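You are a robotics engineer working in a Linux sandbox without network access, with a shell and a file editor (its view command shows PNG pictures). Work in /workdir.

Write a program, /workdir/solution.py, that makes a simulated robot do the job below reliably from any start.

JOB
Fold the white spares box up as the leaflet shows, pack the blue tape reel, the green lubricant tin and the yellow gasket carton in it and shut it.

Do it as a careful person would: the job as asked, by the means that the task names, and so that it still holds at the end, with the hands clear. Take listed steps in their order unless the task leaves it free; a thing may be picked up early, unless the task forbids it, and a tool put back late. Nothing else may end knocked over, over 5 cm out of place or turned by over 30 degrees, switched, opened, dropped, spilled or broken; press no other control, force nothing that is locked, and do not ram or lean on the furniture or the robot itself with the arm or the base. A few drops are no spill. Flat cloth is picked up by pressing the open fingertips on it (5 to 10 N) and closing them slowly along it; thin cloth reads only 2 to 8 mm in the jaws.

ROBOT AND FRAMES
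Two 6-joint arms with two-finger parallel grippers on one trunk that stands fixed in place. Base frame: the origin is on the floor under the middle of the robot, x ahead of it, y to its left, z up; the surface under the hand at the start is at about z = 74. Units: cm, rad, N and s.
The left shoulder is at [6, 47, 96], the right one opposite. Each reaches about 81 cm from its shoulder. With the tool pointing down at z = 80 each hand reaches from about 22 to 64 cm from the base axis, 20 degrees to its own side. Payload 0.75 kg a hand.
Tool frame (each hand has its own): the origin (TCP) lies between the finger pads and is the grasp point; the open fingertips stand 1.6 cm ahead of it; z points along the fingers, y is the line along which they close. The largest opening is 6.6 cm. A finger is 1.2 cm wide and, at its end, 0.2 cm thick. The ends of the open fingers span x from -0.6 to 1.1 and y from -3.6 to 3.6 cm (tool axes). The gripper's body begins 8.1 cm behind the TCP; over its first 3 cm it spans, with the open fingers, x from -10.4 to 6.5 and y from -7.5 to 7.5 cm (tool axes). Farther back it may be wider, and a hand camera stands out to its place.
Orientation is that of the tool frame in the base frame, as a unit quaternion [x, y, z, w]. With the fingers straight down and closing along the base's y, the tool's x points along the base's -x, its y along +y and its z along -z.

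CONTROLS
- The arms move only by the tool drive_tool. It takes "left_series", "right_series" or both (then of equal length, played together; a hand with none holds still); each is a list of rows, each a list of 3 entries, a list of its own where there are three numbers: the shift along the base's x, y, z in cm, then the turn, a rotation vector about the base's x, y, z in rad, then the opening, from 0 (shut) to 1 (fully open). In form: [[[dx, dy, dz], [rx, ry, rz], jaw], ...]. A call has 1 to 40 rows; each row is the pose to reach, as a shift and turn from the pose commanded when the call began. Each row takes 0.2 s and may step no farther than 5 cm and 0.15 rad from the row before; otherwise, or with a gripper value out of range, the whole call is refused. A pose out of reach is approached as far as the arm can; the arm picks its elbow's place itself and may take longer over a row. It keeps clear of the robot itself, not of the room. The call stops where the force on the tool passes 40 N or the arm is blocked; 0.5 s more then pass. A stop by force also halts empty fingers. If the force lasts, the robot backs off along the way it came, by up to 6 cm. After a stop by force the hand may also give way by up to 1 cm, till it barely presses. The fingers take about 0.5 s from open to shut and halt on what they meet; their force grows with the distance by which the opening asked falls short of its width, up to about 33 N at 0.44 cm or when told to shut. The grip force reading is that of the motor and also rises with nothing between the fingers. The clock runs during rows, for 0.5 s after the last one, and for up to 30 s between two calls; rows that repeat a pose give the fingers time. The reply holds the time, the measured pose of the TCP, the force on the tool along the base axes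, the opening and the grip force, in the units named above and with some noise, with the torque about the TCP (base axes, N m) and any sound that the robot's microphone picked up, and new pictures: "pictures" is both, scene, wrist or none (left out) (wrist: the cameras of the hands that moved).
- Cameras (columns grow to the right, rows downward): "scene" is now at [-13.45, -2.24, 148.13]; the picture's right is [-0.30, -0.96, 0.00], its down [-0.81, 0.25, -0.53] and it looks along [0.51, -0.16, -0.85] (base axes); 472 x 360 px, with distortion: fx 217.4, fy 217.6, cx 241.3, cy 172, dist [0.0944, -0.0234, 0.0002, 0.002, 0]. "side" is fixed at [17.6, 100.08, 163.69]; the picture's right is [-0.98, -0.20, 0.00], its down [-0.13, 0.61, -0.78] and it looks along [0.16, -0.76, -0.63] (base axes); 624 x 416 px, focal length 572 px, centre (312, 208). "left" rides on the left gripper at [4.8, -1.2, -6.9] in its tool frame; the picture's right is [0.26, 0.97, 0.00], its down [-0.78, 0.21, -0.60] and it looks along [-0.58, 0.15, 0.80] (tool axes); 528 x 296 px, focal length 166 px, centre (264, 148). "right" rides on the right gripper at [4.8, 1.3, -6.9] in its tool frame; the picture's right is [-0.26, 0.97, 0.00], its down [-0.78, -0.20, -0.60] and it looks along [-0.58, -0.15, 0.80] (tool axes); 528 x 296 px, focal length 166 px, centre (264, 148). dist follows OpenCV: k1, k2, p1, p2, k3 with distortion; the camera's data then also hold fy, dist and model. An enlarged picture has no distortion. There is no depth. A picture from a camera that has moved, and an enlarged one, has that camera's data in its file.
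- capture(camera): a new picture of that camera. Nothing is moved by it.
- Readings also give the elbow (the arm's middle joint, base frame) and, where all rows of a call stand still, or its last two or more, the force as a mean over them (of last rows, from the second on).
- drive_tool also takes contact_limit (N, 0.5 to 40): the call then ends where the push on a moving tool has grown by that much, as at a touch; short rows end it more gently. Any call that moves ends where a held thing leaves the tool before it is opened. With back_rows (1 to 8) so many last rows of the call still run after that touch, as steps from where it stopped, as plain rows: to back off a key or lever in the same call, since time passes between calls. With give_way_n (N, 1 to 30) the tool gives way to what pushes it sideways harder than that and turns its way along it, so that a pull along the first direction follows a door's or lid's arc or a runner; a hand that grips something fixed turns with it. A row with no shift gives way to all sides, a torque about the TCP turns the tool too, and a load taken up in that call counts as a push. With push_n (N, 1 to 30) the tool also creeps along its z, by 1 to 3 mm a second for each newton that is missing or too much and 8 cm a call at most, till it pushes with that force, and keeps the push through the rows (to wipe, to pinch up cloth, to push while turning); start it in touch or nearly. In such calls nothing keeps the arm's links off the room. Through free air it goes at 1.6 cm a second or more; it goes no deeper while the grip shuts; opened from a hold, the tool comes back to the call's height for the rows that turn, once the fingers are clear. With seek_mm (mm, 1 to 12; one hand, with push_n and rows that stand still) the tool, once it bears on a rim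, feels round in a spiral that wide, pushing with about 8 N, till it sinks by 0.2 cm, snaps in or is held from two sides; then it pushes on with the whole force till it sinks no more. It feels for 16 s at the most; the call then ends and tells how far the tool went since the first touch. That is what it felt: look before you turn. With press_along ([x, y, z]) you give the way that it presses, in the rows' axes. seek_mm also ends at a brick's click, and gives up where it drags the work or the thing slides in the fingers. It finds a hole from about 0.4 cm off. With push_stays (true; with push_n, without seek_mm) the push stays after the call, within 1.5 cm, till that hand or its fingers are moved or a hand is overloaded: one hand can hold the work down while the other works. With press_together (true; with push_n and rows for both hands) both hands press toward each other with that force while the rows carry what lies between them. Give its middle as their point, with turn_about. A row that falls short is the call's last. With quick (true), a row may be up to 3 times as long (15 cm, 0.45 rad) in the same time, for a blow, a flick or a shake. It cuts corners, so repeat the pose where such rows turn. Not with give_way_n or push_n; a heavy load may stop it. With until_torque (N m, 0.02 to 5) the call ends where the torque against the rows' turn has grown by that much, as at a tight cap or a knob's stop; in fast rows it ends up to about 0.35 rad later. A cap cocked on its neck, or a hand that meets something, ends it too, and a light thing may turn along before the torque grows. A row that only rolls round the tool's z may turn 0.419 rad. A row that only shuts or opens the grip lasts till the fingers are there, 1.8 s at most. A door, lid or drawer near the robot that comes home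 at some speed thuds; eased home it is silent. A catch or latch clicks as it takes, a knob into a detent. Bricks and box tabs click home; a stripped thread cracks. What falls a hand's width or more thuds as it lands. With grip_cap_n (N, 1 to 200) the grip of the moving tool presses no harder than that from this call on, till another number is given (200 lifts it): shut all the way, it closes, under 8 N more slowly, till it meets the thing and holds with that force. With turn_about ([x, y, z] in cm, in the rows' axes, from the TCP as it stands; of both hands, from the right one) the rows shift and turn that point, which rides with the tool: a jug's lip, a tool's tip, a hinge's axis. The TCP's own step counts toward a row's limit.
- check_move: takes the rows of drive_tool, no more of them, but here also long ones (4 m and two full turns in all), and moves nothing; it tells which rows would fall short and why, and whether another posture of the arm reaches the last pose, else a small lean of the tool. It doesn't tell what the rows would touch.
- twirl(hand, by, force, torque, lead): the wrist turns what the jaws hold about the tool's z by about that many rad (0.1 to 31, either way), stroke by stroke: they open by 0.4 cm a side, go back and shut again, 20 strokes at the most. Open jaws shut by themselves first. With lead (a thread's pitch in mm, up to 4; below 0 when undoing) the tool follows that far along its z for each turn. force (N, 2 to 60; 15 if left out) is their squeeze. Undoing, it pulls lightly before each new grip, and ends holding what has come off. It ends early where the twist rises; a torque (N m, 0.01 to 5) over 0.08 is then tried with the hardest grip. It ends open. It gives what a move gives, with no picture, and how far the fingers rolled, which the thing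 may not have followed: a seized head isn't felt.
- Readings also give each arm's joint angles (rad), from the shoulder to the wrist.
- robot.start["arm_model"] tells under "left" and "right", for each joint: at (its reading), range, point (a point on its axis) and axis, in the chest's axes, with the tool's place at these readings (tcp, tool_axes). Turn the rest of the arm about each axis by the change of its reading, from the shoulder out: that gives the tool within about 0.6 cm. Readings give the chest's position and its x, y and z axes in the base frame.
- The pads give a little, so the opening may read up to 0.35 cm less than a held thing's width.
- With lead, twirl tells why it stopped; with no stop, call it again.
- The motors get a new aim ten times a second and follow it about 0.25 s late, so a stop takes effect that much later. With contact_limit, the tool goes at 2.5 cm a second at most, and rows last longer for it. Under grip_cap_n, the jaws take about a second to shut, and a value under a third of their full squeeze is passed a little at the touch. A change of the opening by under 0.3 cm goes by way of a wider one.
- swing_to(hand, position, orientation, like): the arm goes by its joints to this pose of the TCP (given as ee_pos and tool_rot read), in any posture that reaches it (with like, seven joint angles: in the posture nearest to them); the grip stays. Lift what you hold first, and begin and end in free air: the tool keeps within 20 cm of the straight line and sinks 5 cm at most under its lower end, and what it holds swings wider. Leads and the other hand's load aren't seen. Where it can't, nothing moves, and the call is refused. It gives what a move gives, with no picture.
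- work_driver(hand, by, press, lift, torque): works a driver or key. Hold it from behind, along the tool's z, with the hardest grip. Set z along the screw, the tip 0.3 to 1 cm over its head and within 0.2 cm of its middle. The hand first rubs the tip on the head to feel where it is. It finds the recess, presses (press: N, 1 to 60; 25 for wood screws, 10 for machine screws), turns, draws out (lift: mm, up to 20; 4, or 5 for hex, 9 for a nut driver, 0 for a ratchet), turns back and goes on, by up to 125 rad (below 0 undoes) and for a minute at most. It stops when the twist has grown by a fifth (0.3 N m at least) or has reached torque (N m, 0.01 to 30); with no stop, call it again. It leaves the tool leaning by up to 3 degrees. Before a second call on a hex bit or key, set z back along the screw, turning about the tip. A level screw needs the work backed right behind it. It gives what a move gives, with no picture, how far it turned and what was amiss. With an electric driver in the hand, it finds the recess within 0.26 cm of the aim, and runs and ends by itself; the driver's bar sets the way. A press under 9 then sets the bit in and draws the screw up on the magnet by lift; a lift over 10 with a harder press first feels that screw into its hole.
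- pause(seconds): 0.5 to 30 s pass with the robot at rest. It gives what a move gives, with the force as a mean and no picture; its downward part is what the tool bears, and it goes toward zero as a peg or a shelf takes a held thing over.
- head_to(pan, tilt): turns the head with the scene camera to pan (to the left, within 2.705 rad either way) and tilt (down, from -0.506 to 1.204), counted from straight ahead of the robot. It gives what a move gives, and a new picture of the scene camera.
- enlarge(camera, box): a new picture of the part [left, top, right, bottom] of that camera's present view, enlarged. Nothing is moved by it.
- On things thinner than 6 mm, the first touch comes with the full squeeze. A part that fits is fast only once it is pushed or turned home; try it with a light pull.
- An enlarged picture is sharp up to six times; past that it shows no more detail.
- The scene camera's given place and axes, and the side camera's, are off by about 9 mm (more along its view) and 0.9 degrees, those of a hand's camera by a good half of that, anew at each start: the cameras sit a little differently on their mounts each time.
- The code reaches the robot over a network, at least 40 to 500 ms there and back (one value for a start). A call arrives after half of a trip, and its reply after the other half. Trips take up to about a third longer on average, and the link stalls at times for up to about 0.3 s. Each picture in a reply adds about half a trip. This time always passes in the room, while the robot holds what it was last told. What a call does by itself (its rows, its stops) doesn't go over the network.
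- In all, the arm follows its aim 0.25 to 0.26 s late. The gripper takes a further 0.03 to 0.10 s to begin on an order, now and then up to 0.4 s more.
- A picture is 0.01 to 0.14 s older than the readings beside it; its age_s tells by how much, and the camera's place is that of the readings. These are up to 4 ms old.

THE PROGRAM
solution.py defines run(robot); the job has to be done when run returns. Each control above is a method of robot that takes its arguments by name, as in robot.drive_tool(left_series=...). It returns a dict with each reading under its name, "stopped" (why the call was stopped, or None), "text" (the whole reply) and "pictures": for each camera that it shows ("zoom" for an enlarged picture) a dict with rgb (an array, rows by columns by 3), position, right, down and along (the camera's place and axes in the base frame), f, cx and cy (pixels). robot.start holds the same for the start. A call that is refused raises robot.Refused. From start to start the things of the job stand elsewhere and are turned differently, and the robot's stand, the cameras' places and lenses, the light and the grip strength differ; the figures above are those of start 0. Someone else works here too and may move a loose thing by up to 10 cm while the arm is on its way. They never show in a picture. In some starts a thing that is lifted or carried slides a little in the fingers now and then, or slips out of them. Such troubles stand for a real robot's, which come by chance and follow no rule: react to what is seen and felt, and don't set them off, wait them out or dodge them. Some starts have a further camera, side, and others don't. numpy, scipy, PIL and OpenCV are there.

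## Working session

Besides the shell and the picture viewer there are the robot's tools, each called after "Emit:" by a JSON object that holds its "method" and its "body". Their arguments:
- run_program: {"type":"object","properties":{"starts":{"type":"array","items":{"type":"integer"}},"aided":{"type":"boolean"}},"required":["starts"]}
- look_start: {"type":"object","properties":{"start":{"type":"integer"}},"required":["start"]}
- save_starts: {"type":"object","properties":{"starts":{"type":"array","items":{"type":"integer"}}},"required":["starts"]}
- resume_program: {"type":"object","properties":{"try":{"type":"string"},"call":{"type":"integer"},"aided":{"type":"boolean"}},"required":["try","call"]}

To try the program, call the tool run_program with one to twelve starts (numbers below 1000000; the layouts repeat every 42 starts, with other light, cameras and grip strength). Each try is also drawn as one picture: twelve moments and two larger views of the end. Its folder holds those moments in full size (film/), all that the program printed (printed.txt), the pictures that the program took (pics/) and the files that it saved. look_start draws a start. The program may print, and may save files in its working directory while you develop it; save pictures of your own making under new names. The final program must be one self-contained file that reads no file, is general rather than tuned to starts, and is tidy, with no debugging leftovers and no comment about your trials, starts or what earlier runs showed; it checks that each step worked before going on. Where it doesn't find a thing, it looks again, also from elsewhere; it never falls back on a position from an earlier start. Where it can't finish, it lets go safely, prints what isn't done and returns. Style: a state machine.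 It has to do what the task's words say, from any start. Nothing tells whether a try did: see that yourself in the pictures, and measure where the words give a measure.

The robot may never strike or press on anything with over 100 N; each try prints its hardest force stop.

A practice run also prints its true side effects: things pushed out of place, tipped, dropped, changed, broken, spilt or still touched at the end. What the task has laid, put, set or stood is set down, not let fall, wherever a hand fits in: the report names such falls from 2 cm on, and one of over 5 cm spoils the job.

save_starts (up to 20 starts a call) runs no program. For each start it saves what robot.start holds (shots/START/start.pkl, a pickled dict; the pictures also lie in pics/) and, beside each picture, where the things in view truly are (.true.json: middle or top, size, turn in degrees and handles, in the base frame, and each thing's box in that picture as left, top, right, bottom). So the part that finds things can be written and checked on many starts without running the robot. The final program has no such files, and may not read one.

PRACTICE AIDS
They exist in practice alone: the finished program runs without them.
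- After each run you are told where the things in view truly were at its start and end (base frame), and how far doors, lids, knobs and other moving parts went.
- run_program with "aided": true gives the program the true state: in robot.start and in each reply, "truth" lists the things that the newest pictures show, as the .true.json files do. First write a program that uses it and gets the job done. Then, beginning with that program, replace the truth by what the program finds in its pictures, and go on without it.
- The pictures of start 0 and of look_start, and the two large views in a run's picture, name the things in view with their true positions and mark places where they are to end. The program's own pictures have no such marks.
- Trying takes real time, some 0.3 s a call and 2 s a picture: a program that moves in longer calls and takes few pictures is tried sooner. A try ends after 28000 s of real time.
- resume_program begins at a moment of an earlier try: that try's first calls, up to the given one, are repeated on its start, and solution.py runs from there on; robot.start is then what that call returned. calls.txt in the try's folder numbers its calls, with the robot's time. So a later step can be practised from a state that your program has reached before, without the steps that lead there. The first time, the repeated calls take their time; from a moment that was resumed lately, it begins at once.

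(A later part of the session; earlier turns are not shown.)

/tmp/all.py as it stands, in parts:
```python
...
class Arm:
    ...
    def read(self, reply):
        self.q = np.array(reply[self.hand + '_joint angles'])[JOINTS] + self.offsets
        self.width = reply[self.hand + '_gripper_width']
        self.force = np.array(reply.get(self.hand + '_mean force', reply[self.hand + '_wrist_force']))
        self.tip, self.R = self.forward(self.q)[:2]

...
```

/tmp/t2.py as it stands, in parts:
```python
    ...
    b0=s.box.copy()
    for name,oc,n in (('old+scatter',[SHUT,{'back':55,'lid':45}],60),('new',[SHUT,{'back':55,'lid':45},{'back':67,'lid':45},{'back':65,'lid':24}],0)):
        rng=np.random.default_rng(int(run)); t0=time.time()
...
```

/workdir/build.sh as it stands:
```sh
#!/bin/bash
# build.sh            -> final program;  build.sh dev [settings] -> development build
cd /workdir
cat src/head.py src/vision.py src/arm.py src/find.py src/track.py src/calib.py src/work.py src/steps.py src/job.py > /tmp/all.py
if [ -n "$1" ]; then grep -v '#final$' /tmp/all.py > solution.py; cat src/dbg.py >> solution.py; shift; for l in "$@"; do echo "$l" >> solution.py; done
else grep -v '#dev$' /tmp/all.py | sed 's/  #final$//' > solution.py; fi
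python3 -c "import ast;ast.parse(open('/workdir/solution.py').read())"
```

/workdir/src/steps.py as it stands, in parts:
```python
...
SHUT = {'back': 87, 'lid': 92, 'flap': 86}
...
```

```bash
cd /workdir; sed -n 1,330p src/steps.py
```

```text
# ---------------------------------------------------------------- the folds
PIN_FORCE, PINCH_FORCE, HOLD_FORCE, PRISE_FORCE = 24.0, 15.0, 20.0, 8.0
FEED = 0.22                      # the share of a crease's force that is pushed with before it is felt
UPRIGHT = 92                     # a side wall that is left at this angle stays about square
CREASE_STIFFNESS = 0.035        # N cm for each degree of spring and each cm of crease


def spring(angle, rest=0.0):
    """By how many degrees a crease springs back from this angle."""
    return float(np.clip(angle - rest, 0, 7.6 + 0.39 * angle))


class Flap:
    """A panel to fold: the middle of its crease, the way out from there, its length and width, and its parent's normal."""

    def __init__(self, name, crease, out, length, width, up=UP):
        self.name, self.out, self.length, self.width, self.up = name, out, length, width, up
        self.crease, self.along = np.array([*crease, CARD / 2][:3]), np.cross(up, out)

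    def normal(self, angle):
        """The way in which its outer face is pushed to fold it."""
        return self.up * np.cos(np.radians(angle)) - self.out * np.sin(np.radians(angle))

    def face(self, angle, radius, offset=0.0, off=0.0):
        """A point of its outer face, or `off` that face."""
        return self.crease + offset * self.along + radius * self.normal(angle - 90) - (CARD / 2 + off) * self.normal(angle)

    def angle_at(self, point, off=0.0):
        """The angle at which the point lies so far off its outer face."""
        x, y = (point - self.crease) @ self.out, (point - self.crease) @ self.up
        return (np.degrees(np.arctan2(y, x) + np.arcsin(min((CARD / 2 + off) / np.hypot(x, y), 1))) + 90) % 360 - 90

    def push(self, angle, rest, radius):
        return self.normal(angle) * spring(angle, rest) * CREASE_STIFFNESS * self.width / radius


SIDES = [Flap('sideL', (-9.15, 0), -U, 4.37, 11.1), Flap('sideR', (9.15, 0), U, 4.37, 11.1)]
WINGS = [Flap('wingL', (-8.7, 16.7), -U, 3.55, 9.5), Flap('wingR', (8.7, 16.7), U, 3.55, 9.5)]
FRONT = Flap('inner', (0, -10.86), -V, 4.06, 17.6)
CREASED, HALF_ROLLED, ROLLED = ({'front': wall, 'top': top, 'inner': inner} for wall, top, inner in ((22, 24, 13), (52, 55, 30), (89, 80, 99)))
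SHUT = {'back': 87, 'lid': 92, 'flap': 86}
CREASING, CLOSING = 'crease the front wall', 'shut the lid'


def on_front(wall, top, inner, radius):
    """A point of the inner panel's outer face, with the front's three creases at these angles."""
    return folded({'front': wall, 'top': top, 'inner': inner}, 'inner', 0, -10.88 - radius, 0)


def pressing(slope, force):
    return force * FRONT.normal(slope)


class Folder(Bench):
    """The folds. Each one first plans and yields its cost, so that it can be priced, and is carried out when it is run on."""

    def approach(self, arm, pose, width, back, near=0.9):
        """Brings the hand from afar to a pose, by way of the one `back`."""
        self.travel(arm, arm.posture(*self.pose(*back)), width)
        self.go(arm, (pose[0] + near * unit(back[0] - pose[0]), pose[1]), step=2)
        self.rig.settle(arm)
        if np.linalg.norm(arm.tip - arm.forward(arm.goal)[0]) > 0.9:
            raise Failed(f'the {arm.hand} hand does not get to its place')
        self.go(arm, pose)

    def lift(self, flap, offsets=(0, 2, -2)):
        """Bends a flap that lies flat up a little: one finger pins the card, the other grips the flap's edge and rises."""
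        opening = min(flap.length + 2.5, OPENING)
        tilt, top = -np.degrees(0.39 / opening), 30
        options = []
        for offset in offsets:
            pin = flap.crease + offset * flap.along - (opening - flap.length - 0.6) * flap.out + CARD / 2 * UP
            for arm, side, sway in product((self.left, self.right), (1, -1), (0, 7, -7)):
                first, last = (finger_at(pin, straddle(flap.out, t, side, sway), -side, w) for t, w in ((tilt, opening), (top, opening - 1)))
                options.append((0.1 * abs(offset) + 0.5 * abs(sway), arm, [raised(first, 6), first, last], (pin, side, sway)))
        cost, arm, poses, (pin, side, sway), _ = self.only(self.rank(options, self.box.outline()), 'lift the ' + flap.name)
        yield cost
        print('   lift', flap.name, arm.hand, round(cost, 1), pin, side, sway)  #dev
        self.outcomes = [{flap.name: 12}]
        self.attempts[flap.name] += 1

        def pivot(moves, asked, **options):
            return self.trace(arm, [finger_at(pin, straddle(flap.out, t, side, sway), -side, w) for t, w in moves], asked, **options)

        self.park(self.other(arm))
        self.approach(arm, poses[1], opening, poses[0])
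        self.bear(arm, -PIN_FORCE * UP)
        self.log(arm)  #dev
        for _ in range(4):
            drop = (self.tip(arm, -side) - self.tip(arm, side))[2]
            if 0.28 < drop < 0.39:
                break
            tilt += np.clip((drop - 0.33) * 14, -2.5, 2.5)
            pivot([(tilt, opening)], opening)
        self.log(arm)  #dev
        self.rig.grip(arm, 0, hold=0, grip_cap_n=PINCH_FORCE)
        self.log(arm)  #dev
        pin[:2], arm.pushing = self.tip(arm, -side)[:2], -side
        pivot([(t, arm.width) for t in np.linspace(tilt, 0, 10)], 0)
        self.log(arm)  #dev
        for tilt, less in ((8, 0), (19, 0), (top, 4)):
            arm.push = self.box.R @ ((less - PIN_FORCE) * UP)
            pivot([(tilt, arm.width - 0.05)], 0, step=0.6)
            self.log(arm); self.peek(flap.crease, 8)  #dev
            if arm.width < flap.length - 0.6:
                break
        self.rig.anchor(arm)
        pin[:2] = self.tip(arm, -side)[:2]
        pivot([(tilt, w) for w in np.linspace(arm.width, OPENING, 4)[1:]], np.linspace(arm.width, OPENING, 4)[1:], pushes=-4 * UP)
        self.leave(arm)

    def only(self, ranked, what):
        if not ranked:
            raise NoWay(f'no hand can reach to {what}')
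        return ranked[0]

    def pair(self, options, width, holds_of, card, what, together=None):
        """The best way to work with one hand while the other one holds the card down on one of the places."""
        holds, solved, best = {}, {}, (self.too_dear,)
        for cost, arm, poses, choice, path in self.rank(options, card, 6):
            other, order = self.other(arm), poses[:together]
            if other not in holds:
                holds[other] = holds_of(other, card)
            for number, (hold_cost, hold, opening, finger) in enumerate(holds[other]):
                if cost + hold_cost > best[0]:
                    break
                least = 2.0 - 0.5 * np.log(best[0] - cost - hold_cost)
                tight = next((i for i, pose in enumerate(order) if hand_gap(pose, width, hold[1], opening) < least), None)
                if tight is not None:
                    order.insert(0, order.pop(tight))
                    continue
                if (other, number) not in solved:
                    solved[other, number] = self.arm_cost(other, hold)
                more, postures = solved[other, number]
                if cost + hold_cost + more < best[0]:
                    gap = min(self.arm_gap(arm, q, width, postures[1], opening) for q in path[:together])
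                    total = cost + hold_cost + more + np.exp((2.0 - gap) / 0.5)
                    if total < best[0]:
                        best = (total, arm, poses, choice, (hold, opening, finger), cost, hold_cost + more, gap)
        if len(best) == 1:
            raise NoWay(f'the two hands cannot reach to {what}')
        yield best[0]
        print('   pair', what, best[1].hand, np.round([best[0], *best[5:]], 1), np.round(best[3], 2), 'hold', best[4][0][1][0], best[4][0][1][1][:, 2], best[4][1])  #dev
        return best[1:5]

    def holds_on(self, places):
        return lambda arm, card: self.holds(arm, places, card)

    def holds(self, arm, places, card):
        """The ways to set both fingertips down side by side around one of the places: (cost, poses, opening)."""
        options, standing = [], card[card[:, 2] > self.box.origin[2] + 0.9]
        for cost, place in places:
            reach = self.box.R.T @ unit((self.box.world(place) - arm.points[0]) * [1, 1, 0])
            for slant, swing, side in product((10, 22, 32, 42), np.linspace(-1.2, 1.2, 7), (1, -1)):
                toward = turn(UP * swing) @ reach
                pose = (place + 0.15 * UP, axes(lean(slant, toward), side * toward))
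                for width in (5.0, 3.0, 1.0):
                    if block_gap(standing, self.pose(*pose), finger_blocks(width)) > 0.6:
                        options.append((cost + (slant / 45) ** 2 + 0.4 * (5 - width) + self.hand_cost([pose], card),
                                        [back_off(raised(pose, 3), 4), pose], width, 0))
                        break
        return sorted(options, key=lambda o: o[0])

    def hold(self, arm, poses, width, finger, against):
        """Presses the card onto the table, and a little against the way in which it will be pushed."""
        self.approach(arm, poses[1], width, poses[0])
        self.bear(arm, -HOLD_FORCE * UP - against, finger)

    def sweep(self, arm, flap, end, R, radius, offset=0.0, finger=0, width=OPENING, stride=16):
        """Pushes a panel round its crease, each stride from where the fingertip has got to; returns the angle reached."""
        def off(angle):
            return 0.0 if finger else 0.55 * abs(flap.normal(angle) @ R[:, 0]) + 0.2 * abs(flap.normal(angle) @ R[:, 1])

        rest, arm.pushing, share = self.box.angles[flap.name], finger, FEED
        angle = flap.angle_at(self.tip(arm, finger))
        for _ in range(40):
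            tip = self.tip(arm, finger)
            out = np.linalg.norm(np.cross(tip - flap.crease, flap.along))
            print(f'[{flap.angle_at(tip, off(angle)):.0f} r{out:.1f} {share:.1f}]', end='')  #dev
            if out > flap.length + 0.3:
                break
            gain, angle = flap.angle_at(tip, off(angle)) - angle, flap.angle_at(tip, off(angle))
            if angle > end - 3:
                self.rig.take(self.robot.pause(seconds=5))
                self.log(arm); self.peek(flap.crease)  #dev
                break
            share = np.clip(share + 0.006 * (0.8 * (aim - angle + gain) - gain), 0.1, 1.6) if _ else share
            aim = angle + np.clip(0.6 * (end - angle), 5, stride)
            self.rig.anchor(arm)
            if self.trace(arm, [finger_at(flap.face(aim, radius, offset, off(aim)), R, finger, width)], width, share * flap.push(aim, rest, radius)):
                break
        self.rig.anchor(arm)
        back = [finger_at(flap.face(a, radius, offset, off(a)), R, finger, width) for a in np.linspace(angle, 0.5 * angle, 5)[1:]]
        if out < flap.length + 0.3:
            self.trace(arm, back, pushes=np.outer([0.5, 0.2, 0, 0], share * flap.push(angle, rest, radius)), step=1.5)
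        return angle

    def prise(self, arm, flap, R, finger, offset):
        """Pushes a slanted fingertip against the edge of a flat flap and leads it up; tells whether the edge stayed on it."""
        def beside(height):
            return finger_at(np.r_[(edge + 1.2 * flap.out)[:2], height], R, finger)

        edge = flap.face(0, flap.length, offset)
        self.go(arm, beside(0.1))
        self.bear(arm, -6 * UP, finger)
        self.rig.anchor(arm)
        self.trace(arm, [finger_at(np.r_[edge[:2], self.tip(arm, finger)[2]], R, finger)], pushes=-3 * UP - PRISE_FORCE * flap.out, step=0.5)
        miss = self.tip(arm, finger) - edge
        print(f'   prise in {miss @ flap.out:.1f} z{miss[2]:.1f}', end='')  #dev
        for angle in (6, 12, 18, 26):
            self.rig.anchor(arm)
            self.trace(arm, [finger_at(flap.face(angle, flap.length, offset) + miss, R, finger)],
                       pushes=PRISE_FORCE * flap.normal(angle + 90) + UP, step=0.5)
            stayed = np.linalg.norm(np.cross(self.tip(arm, finger) - miss - flap.crease, flap.along)) > flap.length - 0.7
            print(f' {angle}:{np.linalg.norm(np.cross(self.tip(arm, finger) - miss - flap.crease, flap.along)) - flap.length:.1f},{flap.angle_at(self.tip(arm, finger) - miss):.0f}', end='')  #dev
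            if not stayed:
                break
        print()  #dev
        self.rig.anchor(arm)
        self.go(arm, beside(self.tip(arm, finger)[2] + 0.2), push=np.zeros(3))
        self.rig.settle(arm, 0.3, 2)
        return stayed

    def fold(self, flap, angle, places, width=OPENING, offsets=(0, 2, -2)):
        """Prises a flap off the table, scoops it up with one finger and pushes it over to this angle."""
        start, slant, radius = max(self.box.angles[flap.name], 8), 45, flap.length - 1.1

        def stroke(offset, side, swing):
            R = straddle(flap.out, -slant, side, 0, swing)
            points = [flap.face(a, flap.length, offset) + 1.1 * R[:, 2] for a in np.linspace(min(start, 90 - slant), 90 - slant, 4)]
            points[0][2] = max(points[0][2], 0.3)
            entry = np.r_[(flap.face(min(start, 90 - slant), flap.length, offset) + flap.out)[:2], points[0][2]]
            return ([finger_at(p, R, side) for p in [entry + 5 * UP, entry] + points]
                    + [finger_at(flap.face(a, radius, offset), R, side, width) for a in (90, angle)])

        options = [(0.1 * abs(offset) + (swing / 20) ** 2, arm, [stroke(offset, side, swing)[i] for i in (0, 1, 5, 6, 7)], (offset, side, swing))
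                   for offset, arm, side, swing in product(offsets, (self.left, self.right), (1, -1), (0, 15, -15, 30, -30))]
        card = np.vstack([self.box.outline(**{flap.name: a}) for a in (start, 90, angle)])
        arm, _, (offset, side, swing), hold = yield from self.pair(options, width, self.holds_on(places), card, 'fold the ' + flap.name)
        other, poses = self.other(arm), stroke(offset, side, swing)
        self.outcomes = [{flap.name: 0.6 * angle, **{ear: -38 for ear in HINGES if PANELS[ear][0] == flap.name}}]
        self.attempts[flap.name] += 1
        self.park(arm)
        self.hold(other, *hold, -3 * flap.out)
        self.approach(arm, poses[1], OPENING, poses[0])
        if start < 11:
            any(self.prise(arm, flap, poses[0][1], side, offset) for _ in range(3))
            self.go(arm, poses[1])
        arm.pushing = side
        self.trace(arm, poses[2:6], pushes=FEED * np.array([flap.push(a, start, radius) for a in np.linspace(start, 90 - slant, 4)]))
        self.sweep(arm, flap, angle, poses[0][1], radius, offset, side, width)
        self.leave(arm)
        self.leave(other)

    def fold_side(self, flap):
        places = [(0.05 * (6 + u), flap.out * u + v * V + CARD * UP) for u in (-5, -2.5, 0) for v in (-3, 0, 3)]
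        return self.fold(flap, 156, places)

    def fold_wing(self, flap):
        """Folds a wing flat onto the lid, which lies on the table."""
        places = [(0.1 * abs(d - 6), flap.crease - d * flap.out + a * flap.along + CARD / 2 * UP) for d in (5, 8, 11) for a in (-2, 1)]
        return self.fold(flap, 160, places, offsets=(0,))

    def fold_inner(self):
        return self.fold(FRONT, 45, [(0.1 * abs(u) + 0.3 * (v + 8), np.array([u, v, CARD])) for u in (0, 4, -4, 7, -7) for v in (-8, -6.6)])

    def fold_tuck(self, angle=88):
        """Grips the tuck flap, with the lid in the air, and twists it round its crease; the lid is lowered meanwhile."""
        def grasp(back, flap, finger, sway):
            F, t = panel_frames({'back': back, 'lid': self.box.angles['lid'], 'flap': flap})['flap']
            z = F @ [np.sin(sway), -np.cos(sway), 0]
            return F @ [0, 22.1, CARD / 2] + t, np.c_[np.cross(finger * F[:, 2], z), finger * F[:, 2], z]

        def stroke(lowered, finger, sway, count):
            stops = np.linspace([back, start], [back - lowered, angle], count + 1)
            return [back_off(grasp(back, start, finger, sway), 5)] + [grasp(*stop, finger, sway) for stop in stops] + [grasp(back, 0.6 * angle, finger, sway)]

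        back, start = self.box.angles['back'], self.box.angles['flap']
        options = [(4 * sway ** 2 + abs(lowered - 10) / 10, arm, stroke(lowered, finger, sway, 3), (lowered, finger, sway))
                   for arm, lowered, finger, sway in product((self.left, self.right), (0, 10, 20), (1, -1), (0, 0.25, -0.25))]
        cost, arm, _, choice, _ = self.only(self.rank(options, self.box.outline()), 'fold the tuck flap')
        yield cost
        print('   tuck', arm.hand, round(cost, 1), choice)  #dev
        poses = stroke(*choice, 12)
        self.outcomes = [{'flap': 0.6 * angle, 'lid': 2}]
        self.park(self.other(arm))
        self.approach(arm, poses[1], 4.5, poses[0], near=3)
        self.rig.grip(arm, 0, grip_cap_n=200)
        for part in (poses[2:6], poses[6:10], poses[10:-1]):
            self.rig.anchor(arm)
            self.trace(arm, part)
            self.log(arm); self.peek((0, 10, 6))  #dev
        self.rig.take(self.robot.pause(seconds=4))
        self.rig.anchor(arm)
        self.go(arm, poses[-1], step=1.5)
        self.rig.grip(arm, 3.0)
        self.leave(arm)

    def press(self, place, force, what, outcomes):
        """Presses down on a place near the front wall with the shut fingertips."""
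        options = [((slant / 20) ** 2 + 0.2 * abs(offset), arm, [raised(pose, 5), pose], None)
                   for arm, offset, slant, side in product((self.left, self.right), (0, 3, -3), (0, 12, -12, 24, -24), (1, -1))
                   for pose in [(place + offset * U, straddle(U, slant, side))]]
        cost, arm, poses, _, _ = self.only(self.rank(options, self.box.outline()), what)
        yield cost
        self.outcomes = outcomes
        self.park(self.other(arm))
        self.approach(arm, poses[1], 0, poses[0])
        for share in (0.4, 0.7, 1.0):
            self.rig.anchor(arm)
            self.bear(arm, -share * force * UP, hold=2)
            self.log(arm); self.peek(place, 12)  #dev
        self.leave(arm)

    def seat(self):
        """Presses the top of the rolled front wall down, so that its tabs go into their slots."""
        return self.press(np.array([0, -5.5, 4.8]), 24, 'press the front wall home', [HALF_ROLLED])

    def fold_ear(self, name, angle=166):
        """Grips an ear of a standing side from above and twists it round its crease."""
        su, sv = (1 if name[-1] == 'R' else -1), (1 if name[-2] == 'B' else -1)
        side, start = PANELS[name][0], self.box.angles[name]

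        def grasp(wall, ear, finger, tilt):
            F, t = panel_frames({side: wall, name: ear})[name]
            z = F @ [-su * np.cos(tilt), np.sin(tilt), 0]
            return F @ [su * 11.5, sv * (9.45 - 0.25 * sv), CARD / 2] + t, np.c_[np.cross(finger * F[:, 2], z), finger * F[:, 2], z]
```

```bash
cd /workdir; sed -n 330,660p src/steps.py
```

```text
        def stroke(wall, finger, tilt, count):
            first = grasp(self.box.angles[side], start, finger, tilt)
            return ([back_off(first, 5), first] + [grasp(wall, a, finger, tilt) for a in np.linspace(start, angle, count + 1)[1:]]
                    + [grasp(UPRIGHT, angle / 2, finger, tilt)])

        options = [(4 * tilt ** 2 + abs(wall - 88) / 8, arm, stroke(wall, finger, tilt, 4), (wall, finger, tilt))
                   for arm, wall, finger, tilt in product((self.left, self.right), (76, 82, 88), (1, -1), (0, 0.25, -0.25))]
        places = [(0.03 * (6 + su * u), np.array([u, v, CARD])) for u in (-su * 5, -su * 2.5, 0) for v in (-3, 0, 3)]
        arm, _, choice, hold = yield from self.pair(options, 2.5, self.holds_on(places), self.box.outline(), 'fold the ' + name)
        other, poses = self.other(arm), stroke(*choice, 12)
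        self.outcomes = [{name: 86, side: 87}]
        self.park(arm)
        self.hold(other, *hold, 0 * U)
        self.approach(arm, poses[1], 2.5, poses[0], near=3)
        self.rig.grip(arm, 0, grip_cap_n=200)
        for part in (poses[2:6], poses[6:10], poses[10:-1]):
            self.rig.anchor(arm)
            self.trace(arm, part)
        self.rig.take(self.robot.pause(seconds=4))
        self.peek()  #dev
        self.rig.anchor(arm)
        self.trace(arm, poses[-3:8:-1] + poses[-1:], step=1.5)
        self.bear(arm, -3 * UP)
        self.rig.grip(arm, 2.0)
        self.leave(arm)
        self.leave(other)

    def stroke(self, out, stops, holds, offsets, what, outcomes, keys, sways=(0, 8, -8, 16, -16), last=None, **angles):
        """Leads one hand through stops in the plane across a crease, while the other one holds the card.

        A stop is (finger, its place, slant, opening, push), and may add how far short of it, along the push, the finger may stay."""
        def pose(stop, offset, side, sway):
            finger, place, slant, width = stop[:4]
            return finger_at(place + offset * np.cross(UP, out), straddle(out, -slant, side, sway), finger * side, width)

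        options = [(0.1 * abs(offset) + (sway / 15) ** 2, arm, [pose(stops[i], offset, side, sway) for i in (0, 1, *keys, -1)], (offset, side, sway))
                   for offset, arm, side, sway in product(offsets, (self.left, self.right), (1, -1), sways)]
        arm, poses, choice, hold = yield from self.pair(options, stops[keys[-1]][3], holds, self.box.outline(**angles), what, -1)
        other, side = self.other(arm), choice[1]
        self.outcomes = outcomes
        self.attempts[what] += 1
        self.park(arm)
        self.hold(other, *hold, -3 * out)
        was = self.tip(other, hold[2])
        self.approach(arm, poses[1], stops[1][3], poses[0])
        self.rig.grip(arm, stops[1][3], grip_cap_n=200)
        for stop in stops[2:last]:
            self.box.origin[:2] += (self.box.R @ (self.tip(other, hold[2]) - was))[:2]
            self.rig.anchor(arm)
            arm.pushing = stop[0] * side
            if self.trace(arm, [pose(stop, *choice)], stop[3], stop[4]):
                raise Failed(f'it took too much force to {what}')
            print(np.array(stop[1][1:]).round(1), self.tip(arm, -side)[1:].round(1), self.tip(arm, side)[1:].round(1), (self.box.R.T @ arm.force).round(), end=''); self.peek((0, -6, 3), 12)  #dev
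            if any((stop[1] - self.tip(arm, arm.pushing)) @ unit(stop[4]) > short for short in stop[5:]):
                raise Failed(f'something was in the way to {what}')
        return arm, lambda stop: pose(stop, *choice)

    def crease_front(self):
        """Scoops the front wall up against a finger of the holding hand and bends its inner panel over."""
        def holds(arm, card):
            options = []
            for u, tilt, side, sway in product((0, 1.2, -1.2), (30, 36, 42), (1, -1), (0, 10, -10, 20, -20)):
                pose = finger_at(np.array([u, -5.25, CARD + 0.1]), straddle(-V, tilt, side, sway), -side, 2.8)
                options.append((0.1 * abs(tilt - 36) + (sway / 15) ** 2 + self.hand_cost([pose], card), [back_off(raised(pose, 3), 4), pose], 2.8, -side))
            return sorted(options, key=lambda o: o[0])

        edge = folded(self.box.angles, 'inner', 0, -14.92, 0)
        low = edge * [1, 1, 0] + max(0.45, edge[2] - 1.2) * UP
        farther = 0.3 + 0.3 * (self.attempts[CREASING] % 3)
        stops = [(1, place, 45, OPENING, 0 * V) for place in (low - V + 6 * UP, low - V, low + 0.8 * V)]
        stops += [(1, low + 0.9 * V, 45, OPENING, V, 0.75)]
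        stops += [(1, on_front(wall, top, 20, radius + farther * (wall > 40)), 45, width, pressing(wall + top + 20, force))
                  for wall, top, radius, width, force in ((5, 5, 2.7, OPENING, 1), (20, 10, 1.8, OPENING, 2), (42, 12, 1.0, 4.8, 3), (45, 30, 1.1, 4.8, 5),
                                                          (45, 50, 1.3, 4.8, 5), (45, 68, 1.6, 4.8, 5))]
        stops += [(1, on_front(30, 25, 15, 2.7), 45, OPENING, 0 * V)]
        arm, _ = yield from self.stroke(-V, stops, holds, (4, -4, 5.5, -5.5), CREASING, [CREASED], (6, 9))
        self.leave(arm)
        self.leave(self.other(arm))

    def roll(self):
        """Pushes the front wall up, rolls its inner panel over the ears and pinches the two together."""
        def on_wall(angle, radius):
            return folded({'front': angle}, 'front', 0, -5.91 - radius, 0)

        wall = self.box.angles['front']
        low = on_wall(wall, 3.4) * [1, 1, 0] + max(0.4, on_wall(wall, 3.4)[2] - 0.5) * UP
        entry = low - 3 * V
        stops = [(1, place, 45, OPENING, 0 * V) for place in (entry + 6 * UP - 3 * V, entry, low)]
        stops += [(1, on_wall(angle, 3.3), 45, OPENING, pressing(angle, 2)) for angle in (max(wall, 35), 60, 84)]
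        stops += [(1, on_wall(45, 3.0), 45, OPENING, 0 * V), (1, np.array([0, -17.5, 3.5]), 45, OPENING, 0 * V)]
        top, inner = np.clip([self.box.angles['top'], self.box.angles['inner']], (15, 5), (38, 26))
        stops += [(-1, on_front(30, top, inner, 3.0) - 1.2 * V, 50, 3.0, 0 * V)]
        for wall, more, width, force in ((42, 0, 3.0, 1), (55, 2, 3.6, 2), (66, 6, 4.2, 3), (74, 13, 4.4, 3)):
            stops.append((-1, on_front(wall, top + more, inner + more, 3.1), 50, width, pressing(wall + top + inner + 2 * more, force)))
        for angles, height, on, down in (((77, 54, 36), 2.6, 0.5, 3), ((78, 72, 40), 2.4, 0, 4), ((84, 88, 42), 2.2, 0, 4), ((87, 95, 48), 1.8, 0.5, 5)):
            place = on_front(*angles, 3.1)
            span = place - on_wall(angles[0], height)
            stops.append((-1, place, max(10, np.degrees(np.arctan2(span[2], span[1]))), np.linalg.norm(span), np.array([0, on, -down]), 0.85))
        stops += [(-1, np.array([0, v, w]), slant, width, -down * UP) for v, w, slant, width, down in
                  ((-3.4, 1.45, 0, 2.65, 3), (-3.5, 1.2, -18, 3.5, 3), (-5.1, 1.6, -18, 1.9, 6))]
        places = [(0.6 * v + 0.3 * abs(u + 3), np.array([u, v, CARD])) for u in (-3, -1.5, 0) for v in (1, 2.2, 3.4)]
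        arm, pose = yield from self.stroke(-V, stops, self.holds_on(places), (-3,), 'roll the front wall', [HALF_ROLLED, ROLLED], (5, 16, 13),
                                           (0, -6, 6), 17)
        self.rig.anchor(arm)
        self.rig.follow(arm, [arm.goal], push=np.zeros(3))
        self.leave(self.other(arm), 10)
        self.park(self.other(arm))
        for stop in stops[17:19]:
            self.rig.anchor(arm)
            self.trace(arm, [pose(stop)], stop[3], stop[4], hold=1)
            self.log(arm); self.peek((0, -6, 3), 12)  #dev
        self.latch(arm, pose)
        self.rig.anchor(arm)
        self.rig.follow(arm, [arm.goal], push=np.zeros(3), width=OPENING, hold=2)
        self.leave(arm)

    def latch(self, arm, pose):
        self.bear(arm, -6 * UP)
        self.rig.grip(arm, 0, hold=12, grip_cap_n=200)
        self.log(arm); self.peek((0, -6, 3), 12)  #dev
        self.rig.anchor(arm)
        self.bear(arm, -15 * UP, hold=2)
        self.log(arm); self.peek((0, -6, 3), 12)  #dev
        clicks = self.rig.clicks
        for force in (14, 9, 6):
            self.rig.grip(arm, 0, hold=3, grip_cap_n=force)
            self.log(arm); self.peek((0, -6, 3), 12)  #dev
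            if self.rig.clicks > clicks:
                break

    def shut(self):
        """One hand pushes the lid over and backs the box; the other holds the front wall, then tucks the flap in behind it."""
        def holds(arm, card):
            options = []
            for slant, swing, side in product((36, 44), (0, 0.25, -0.25), (1, -1)):
                toward = turn(UP * swing) @ V
                pose = (np.array([0, -5.2, 4.9]), axes(lean(slant, toward), side * toward))
                options.append((10 * swing ** 2 + self.hand_cost([pose], card), [back_off(raised(pose, 3), 4), pose], 0, 0))
            return sorted(options, key=lambda o: o[0])

        def pushing(total, radius, force, width=0.0, off=0.0):
            total = max(total, back + bent)
            wall = min(90, total - bent)
            push = force * turn(U * np.radians(total)) @ UP - 0.4 * force * UP * (total > 90)
            return -1, folded({'back': wall, 'lid': total - wall}, 'lid', 0, 10.22 + radius, -off), 42, width, push

        def backing(lid, gap=0.0):
            rise = np.radians(90 - lid)
            return -1, np.array([0, 1.25 + gap, 4.45 + (4.66 - gap) * np.tan(rise) + CARD / 2 / np.cos(rise)]), 42, OPENING, -1.0 * V - 2.0 * UP

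        def tucking(lid, angle, radius, off=0.0):
            F = turn(U * np.radians(90 + lid))
            flap = Flap('flap', folded({'back': 90, 'lid': lid}, 'lid', 0, 21.0), F @ V, 3.45, 16.4, F @ UP)
            off += 0.5 * abs(flap.normal(angle) @ R[:, 0])
            return (flap.face(angle, radius, 0, off), R), FEED * flap.push(angle, rest, radius)

        def lid_angle():
            return 90 - np.degrees(np.arctan2(max(self.tip(arm, finger)[2] for finger in (1, -1)) - 4.55, 4.6))

        def tuck(lid, angle, radius):
            self.box.origin += self.box.R @ V * max(0, self.tip(arm)[1] - was)
            self.rig.anchor(other)
            self.rig.anchor(arm)
            if self.together((other, *tucking(lid, angle, radius)), (arm, pose(backing(lid)), backing(lid)[4])):
                raise Failed('it took too much force to tuck the flap in')
            self.log(arm); self.log(other); self.peek((0, 0, 3), 14)  #dev

        back, bent, rest = (self.box.angles[name] for name in ('back', 'lid', 'flap'))
        ajar = 65 - 2 * (self.attempts[CLOSING] % 3)      # the lid's angle while the flap is pushed in over the front wall
        nearer = np.clip(0.05 * (bent - 10), 0, 1.7)      # a lid that is bent already is pushed lower down, or the back wall lags
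        first = pushing(0, 8.8, 0, 0, 1.8)
        stops = [(-1, first[1] + 5 * unit(V + UP), *first[2:]), first, pushing(62, 9, 0.5, 0, 0.3), pushing(78, 9, 1), pushing(93, 9, 1.5),
                 pushing(102, 8.5 - nearer / 2, 2), pushing(112, 8 - nearer, 2, 2), pushing(125, 7.2 - nearer, 2, OPENING),
                 backing(50, 0.5), backing(58), backing(ajar)]
        outcomes = [SHUT, {'back': 55, 'lid': 45}, {'back': 67, 'lid': 45}, {'back': 65, 'lid': 24}]
        arm, pose = yield from self.stroke(V, stops, holds, (0,), CLOSING, outcomes, (4, 8), (0, 8, -8), last=9, back=90, lid=80)
        other = self.other(arm)
        R = self.box.R.T @ other.forward(other.goal)[1]
        self.rig.anchor(other)
        self.go(other, (self.tip(other) + 0.6 * UP - 0.3 * V, None), (np.array([0, -10.5, 8.0]), R), push=np.zeros(3))
        for stop in stops[9:]:
            if lid_angle() < 47.5:
                raise Failed('the finger did not get behind the back wall')
            self.rig.anchor(arm)
            self.trace(arm, [pose(stop)], stop[3], stop[4])
            self.log(arm); self.peek((0, 0, 3), 14)  #dev
        self.go(other, tucking(ajar, rest, 2.9, 2.5)[0], tucking(ajar, rest, 2.9, 0.6)[0])
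        self.rig.settle(other)
        was = self.tip(arm)[1]
        for angle, radius in (((2 * rest + 90) / 3, 2.8), ((rest + 180) / 3, 2.7), (92, 2.6), (102, 2.5), (103, 2.5)):
            tuck(ajar, angle, radius)
        for angle in (103, 102, 102, 102, 104, 107, 110, 114):
            lid = lid_angle() + 5
            tuck(lid, angle, min(2.4, 10.78 * np.cos(np.radians(lid)) - 0.6))
            if lid_angle() > 75.5:
                break
        self.rig.anchor(other)
        self.go(other, (self.tip(other) - 2 * V + 0.3 * UP, None), push=np.zeros(3))
        self.peek((0, 0, 3), 14)  #dev
        for _ in range(6):
            if arm.force[2] < 16:
                self.rig.anchor(arm)
                self.trace(arm, [pose(backing(min(lid_angle() + 9, 91), 0.2))], OPENING, -4 * UP)
                self.log(arm); self.peek((0, 0, 3), 14)  #dev
        self.leave(other)
        self.leave(arm)

    def wall_grasps(self):
        """The ways to grip a standing wall over its top edge: (cost, pose with the tray flat on the table)."""
        for (name, su), v, finger, tilt in product((('sideL', -1), ('sideR', 1)), (2.5, 0, -2), (1, -1), (0, 0.3, -0.3, 0.55, -0.55)):
            if self.box.angles[name] > 55 and self.box.angles['front'] < 85:
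                F, t = panel_frames({name: UPRIGHT if 74 < self.box.angles[name] < 100 else self.box.angles[name]})[name]
                z = F @ [-su * np.cos(tilt), np.sin(tilt), 0]
                yield (0.15 * abs(v - 2.5) + 2 * tilt ** 2,
                       (F @ [su * 11.2, v, CARD / 2] + t, np.c_[np.cross(finger * F[:, 2], z), finger * F[:, 2], z]))
        if self.box.angles['front'] > 85:
            for u, finger, sway in product((0, 4, -4), (1, -1), (0, 15, -15, 30, -30)):
                yield 0.1 * abs(u) + (sway / 25) ** 2, (np.array([u, -5.58, 2.0]), straddle(V, 0, finger, sway))

    def held_at(self, grasp, spot, ahead=0.0, height=0.0):
        """Where a grasp on the tray is with the box at this spot; the hand may tilt `ahead` of the tray."""
        F, t = panel_frames({'tilt': spot[3]})['base']
        there = self.box.at(*spot)
        return (self.box.local(there.world(F @ grasp[0] + t)) + height * UP,
                self.box.R.T @ there.R @ turn(-U * np.radians(spot[3] + ahead)) @ grasp[1])

    def take_wall(self, ways, what):
        """Grips a wall so that the box can be led along one of the ways: (cost, [(spot, ahead), ...])."""
        options = [(cost + more, arm, [back_off(self.held_at(grasp, self.box.spot), 5), self.held_at(grasp, self.box.spot)]
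                    + [self.held_at(grasp, *stop) for stop in way], (grasp, way))
                   for (cost, grasp), arm, (more, way) in product(self.wall_grasps(), (self.left, self.right), ways)]
        cost, arm, poses, (grasp, way), _ = self.only(self.rank(options, np.zeros((1, 3))), what)
        yield cost
        print('   ', what, arm.hand, round(cost, 1), grasp[0], grasp[1][:, 2], way[-1])  #dev
        self.park(self.other(arm))
        self.approach(arm, poses[1], 3.0, poses[0], near=3)
        self.rig.grip(arm, 0, grip_cap_n=200)
        self.log(arm)  #dev
        return arm, grasp, way

    def let_go(self, arm, grasp, tilt):
        """Takes the box's place from the hand that holds it, and leaves it."""
        self.rig.settle(arm, 0.2, 2)
        self.log(arm)  #dev
        F, t = panel_frames({'tilt': tilt})['base']
        across = arm.R @ grasp[1].T @ U
        self.box.R = turn(UP * np.arctan2(across[1], across[0]))
        self.box.origin[:2] = (arm.tip - self.box.R @ (F @ grasp[0] + t))[:2]
        self.box.angles['tilt'] = tilt
        self.rig.grip(arm, 4.0)
        self.rig.move(arm, (arm.tip - 4.5 * arm.R[:, 2], None), step=2, push=np.zeros(3))

    def carry(self, spot):
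        """Takes the box by a wall and slides it toward this spot, as far as one grip allows."""
        was = self.box.spot
        change = spot - was
        change[2] = (change[2] + 180) % 360 - 180

        def way(part, bend):
            return [(was + p * change * [1, 1, 1, 0] + [bend * np.sin(np.pi * p / part), 0, 0, min(1.0, 2 * p) * change[3]], 0, 0.5)
                    for p in np.linspace(0, part, 5)]

        ways = {(part, bend): 12 * (1 - part) - 0.2 * bend + min(10, self.card_cost(*(self.box.at(*s[0]) for s in way(part, bend)[1:-1])))
                for part, bend in product((1, 0.75, 0.5), (0, -3))}
        best = [min(((part, 0), (part, -3)), key=ways.get) for part in (1, 0.75, 0.5)]
        arm, grasp, stops = yield from self.take_wall([(ways[key], way(*key)) for key in best], 'carry the box')
        stopped = self.go(arm, *[self.held_at(grasp, *stop) for stop in stops], self.held_at(grasp, stops[-1][0]), step=1.5)
        if stopped:
            self.rig.anchor(arm)
        self.let_go(arm, grasp, stops[-1][0][3])

    def raise_back(self):
        """Tips the tray over its back crease till the back wall is square to it; the box then rests on its lid."""
        def tipped(tilt, ahead=0.0):
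            return np.r_[self.box.spot[:3], tilt], ahead

        slid = self.box.at(*self.box.world(3 * V)[:2], self.box.spot[2])
        way = [tipped(43, 17), tipped(70, 20), tipped(92, -2), tipped(50)]
        arm, grasp, _ = yield from self.take_wall([(self.card_cost(slid), way)], 'tip the box')
        self.outcomes = [{'back': 43}] + [HALF_ROLLED] * (not self.fixed)
        self.go(arm, self.held_at(grasp, *tipped(0), 0.3), step=1.5)
        for tilt, ahead, down, on in ((18, 12, 0, 0), (38, 20, 1, 0), (58, 28, 3, 0), (72, 18, 9, 2), (86, 4, 10, 2)):
            self.rig.anchor(arm)
            self.go(arm, self.held_at(grasp, *tipped(tilt, ahead)), push=self.box.R @ (on * V - down * UP), step=1.5)
            self.log(arm); self.peek((0, 8, 4))  #dev
        for _ in range(5):
            if arm.width < 1.0:
                break
            self.rig.anchor(arm)
            self.go(arm, (self.tip(arm) + V, self.held_at(grasp, *tipped(90))[1]))
            self.log(arm); self.peek((0, 8, 4))  #dev
        self.rig.take(self.robot.pause(seconds=4))
        self.rig.anchor(arm)
        self.go(arm, self.held_at(grasp, *tipped(75, 8)), push=np.zeros(3), step=1.5)
        self.go(arm, self.held_at(grasp, *tipped(50)), step=1.5)
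        self.box.angles['back'] = 50
        self.let_go(arm, grasp, 50)

    def drag(self, spot):
        """Slides the blank, pressing on its base, so that its middle comes to this spot."""
        way = self.box.R.T @ np.r_[spot[:2] - self.box.origin[:2], 0]
        options = []
        for arm, u, slant, roll in product((self.left, self.right), (0, 4, -4), (0, 12, 24), np.radians(np.arange(0, 360, 45))):
            place = np.array([u, 3, CARD + 0.1])
            reach = self.box.R.T @ unit((self.box.world(place) - arm.points[0]) * [1, 1, 0])
            pose = (place, axes(lean(slant, reach), turn(UP * roll) @ reach))
            options.append((0.3 * abs(u) + (slant / 20) ** 2, arm, [raised(pose, 6), pose, (place + way, pose[1])], None))
        cost, arm, poses, _, _ = self.only(self.rank(options, self.box.outline()), 'slide the blank')
        yield cost
        self.park(self.other(arm))
        self.approach(arm, poses[1], 0, poses[0])
        self.rig.bear(arm, -12 * UP)
        self.log(arm)  #dev
        way = self.box.R @ way
        start, goal = arm.tip, arm.tip + way
        for _ in range(20):
            left = (goal - arm.tip) * [1, 1, 0]
            if left @ unit(way) < 0.8:
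                break
            self.rig.move(arm, (arm.tip + left * min(1, 4 / np.linalg.norm(left)), None), step=0.8, push=3 * unit(way) - 12 * UP)
        self.box.origin[:2] += (arm.tip - start)[:2]
        self.leave(arm)
```

```bash
cd /workdir; ./build.sh dev; python3 - <<'E'
s=open('/tmp/t2.py').read()
s=s.replace("""(('old+scatter',[SHUT,{'back':55,'lid':45}],60),('new',[SHUT,{'back':55,'lid':45},{'back':67,'lid':45},{'back':65,'lid':24}],0))""","""(('A',[SHUT,{'back':55,'lid':45},{'back':48,'lid':25},{'back':50,'lid':35}],0),('B',[SHUT]+[{'back':b,'lid':l} for b in (42,50,58,66,74) for l in (5,15,25,35,45,55,65)],0))""")
open('/tmp/t3.py','w').write(s)
E
OMP_NUM_THREADS=1 python3 /tmp/t3.py; grep -n "track\|FORCED" runs/094_start17/log.txt | tail -20
```

```text
6 A 0.84 [33.9 -3.3 -9.5  0. ] [48, 26, 48] true 34.0,-3.2,-9 65 24 3s
6 B 0.84 [33.9 -3.3 -9.5  0. ] [48, 26, 48] true 34.0,-3.2,-9 65 24 5s
14 A 0.74 [ 33.5  -1.3 -13.2   0. ] [48, 27, 48] true 33.4,-1.2,-13 73 4s
14 B 0.76 [ 33.5  -1.3 -13.1   0. ] [49, 25, 49] true 33.4,-1.2,-13 73 7s
17 A 0.23 [ 32.3 -11.   -7.2   0. ] [-4, 3, 42] true 33.6 0.1 -7 69 3s
17 B 0.24 [33.1 -6.7 -7.7  0. ] [44, 1, 44] true 33.6 0.1 -7 69 5s
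26 A 0.63 [34.5 -2.7 -6.   0. ] [49, 24, 48] true 33.8 -2.3 -5 59 22 4s
26 B 0.64 [34.5 -2.7 -6.   0. ] [49, 24, 48] true 33.8 -2.3 -5 59 22 10s
28 A 0.75 [33.4 -5.1 -7.4  0. ] [50, 24, 49] true 33.2 -5.2 -7 59 5s
28 B 0.76 [33.4 -5.1 -7.4  0. ] [50, 24, 49] true 33.2 -5.2 -7 59 8s
33 A 0.82 [ 33.6  -1.3 -11.2   0. ] [46, 29, 50] true 34 -1.1 -11 73 2s
33 B 0.82 [ 33.6  -1.3 -11.2   0. ] [46, 29, 50] true 34 -1.1 -11 73 5s
733:   track False 0.22
734:   track True 0.41
736:   track False 0.22
737:   track False 0.23
738:   track True 0.41
740:   track False 0.34
741:   track False 0.24
742:   track True 0.41
744:   track False 0.27
745:   track False 0.21
746:   track True 0.4
748:   track False 0.22
749:   track False 0.25
750:   track True 0.4
752:   track False 0.24
753:   track False 0.23
754:   track True 0.4
756:   track False 0.32
757:   track False 0.26
758:   track True 0.41
```

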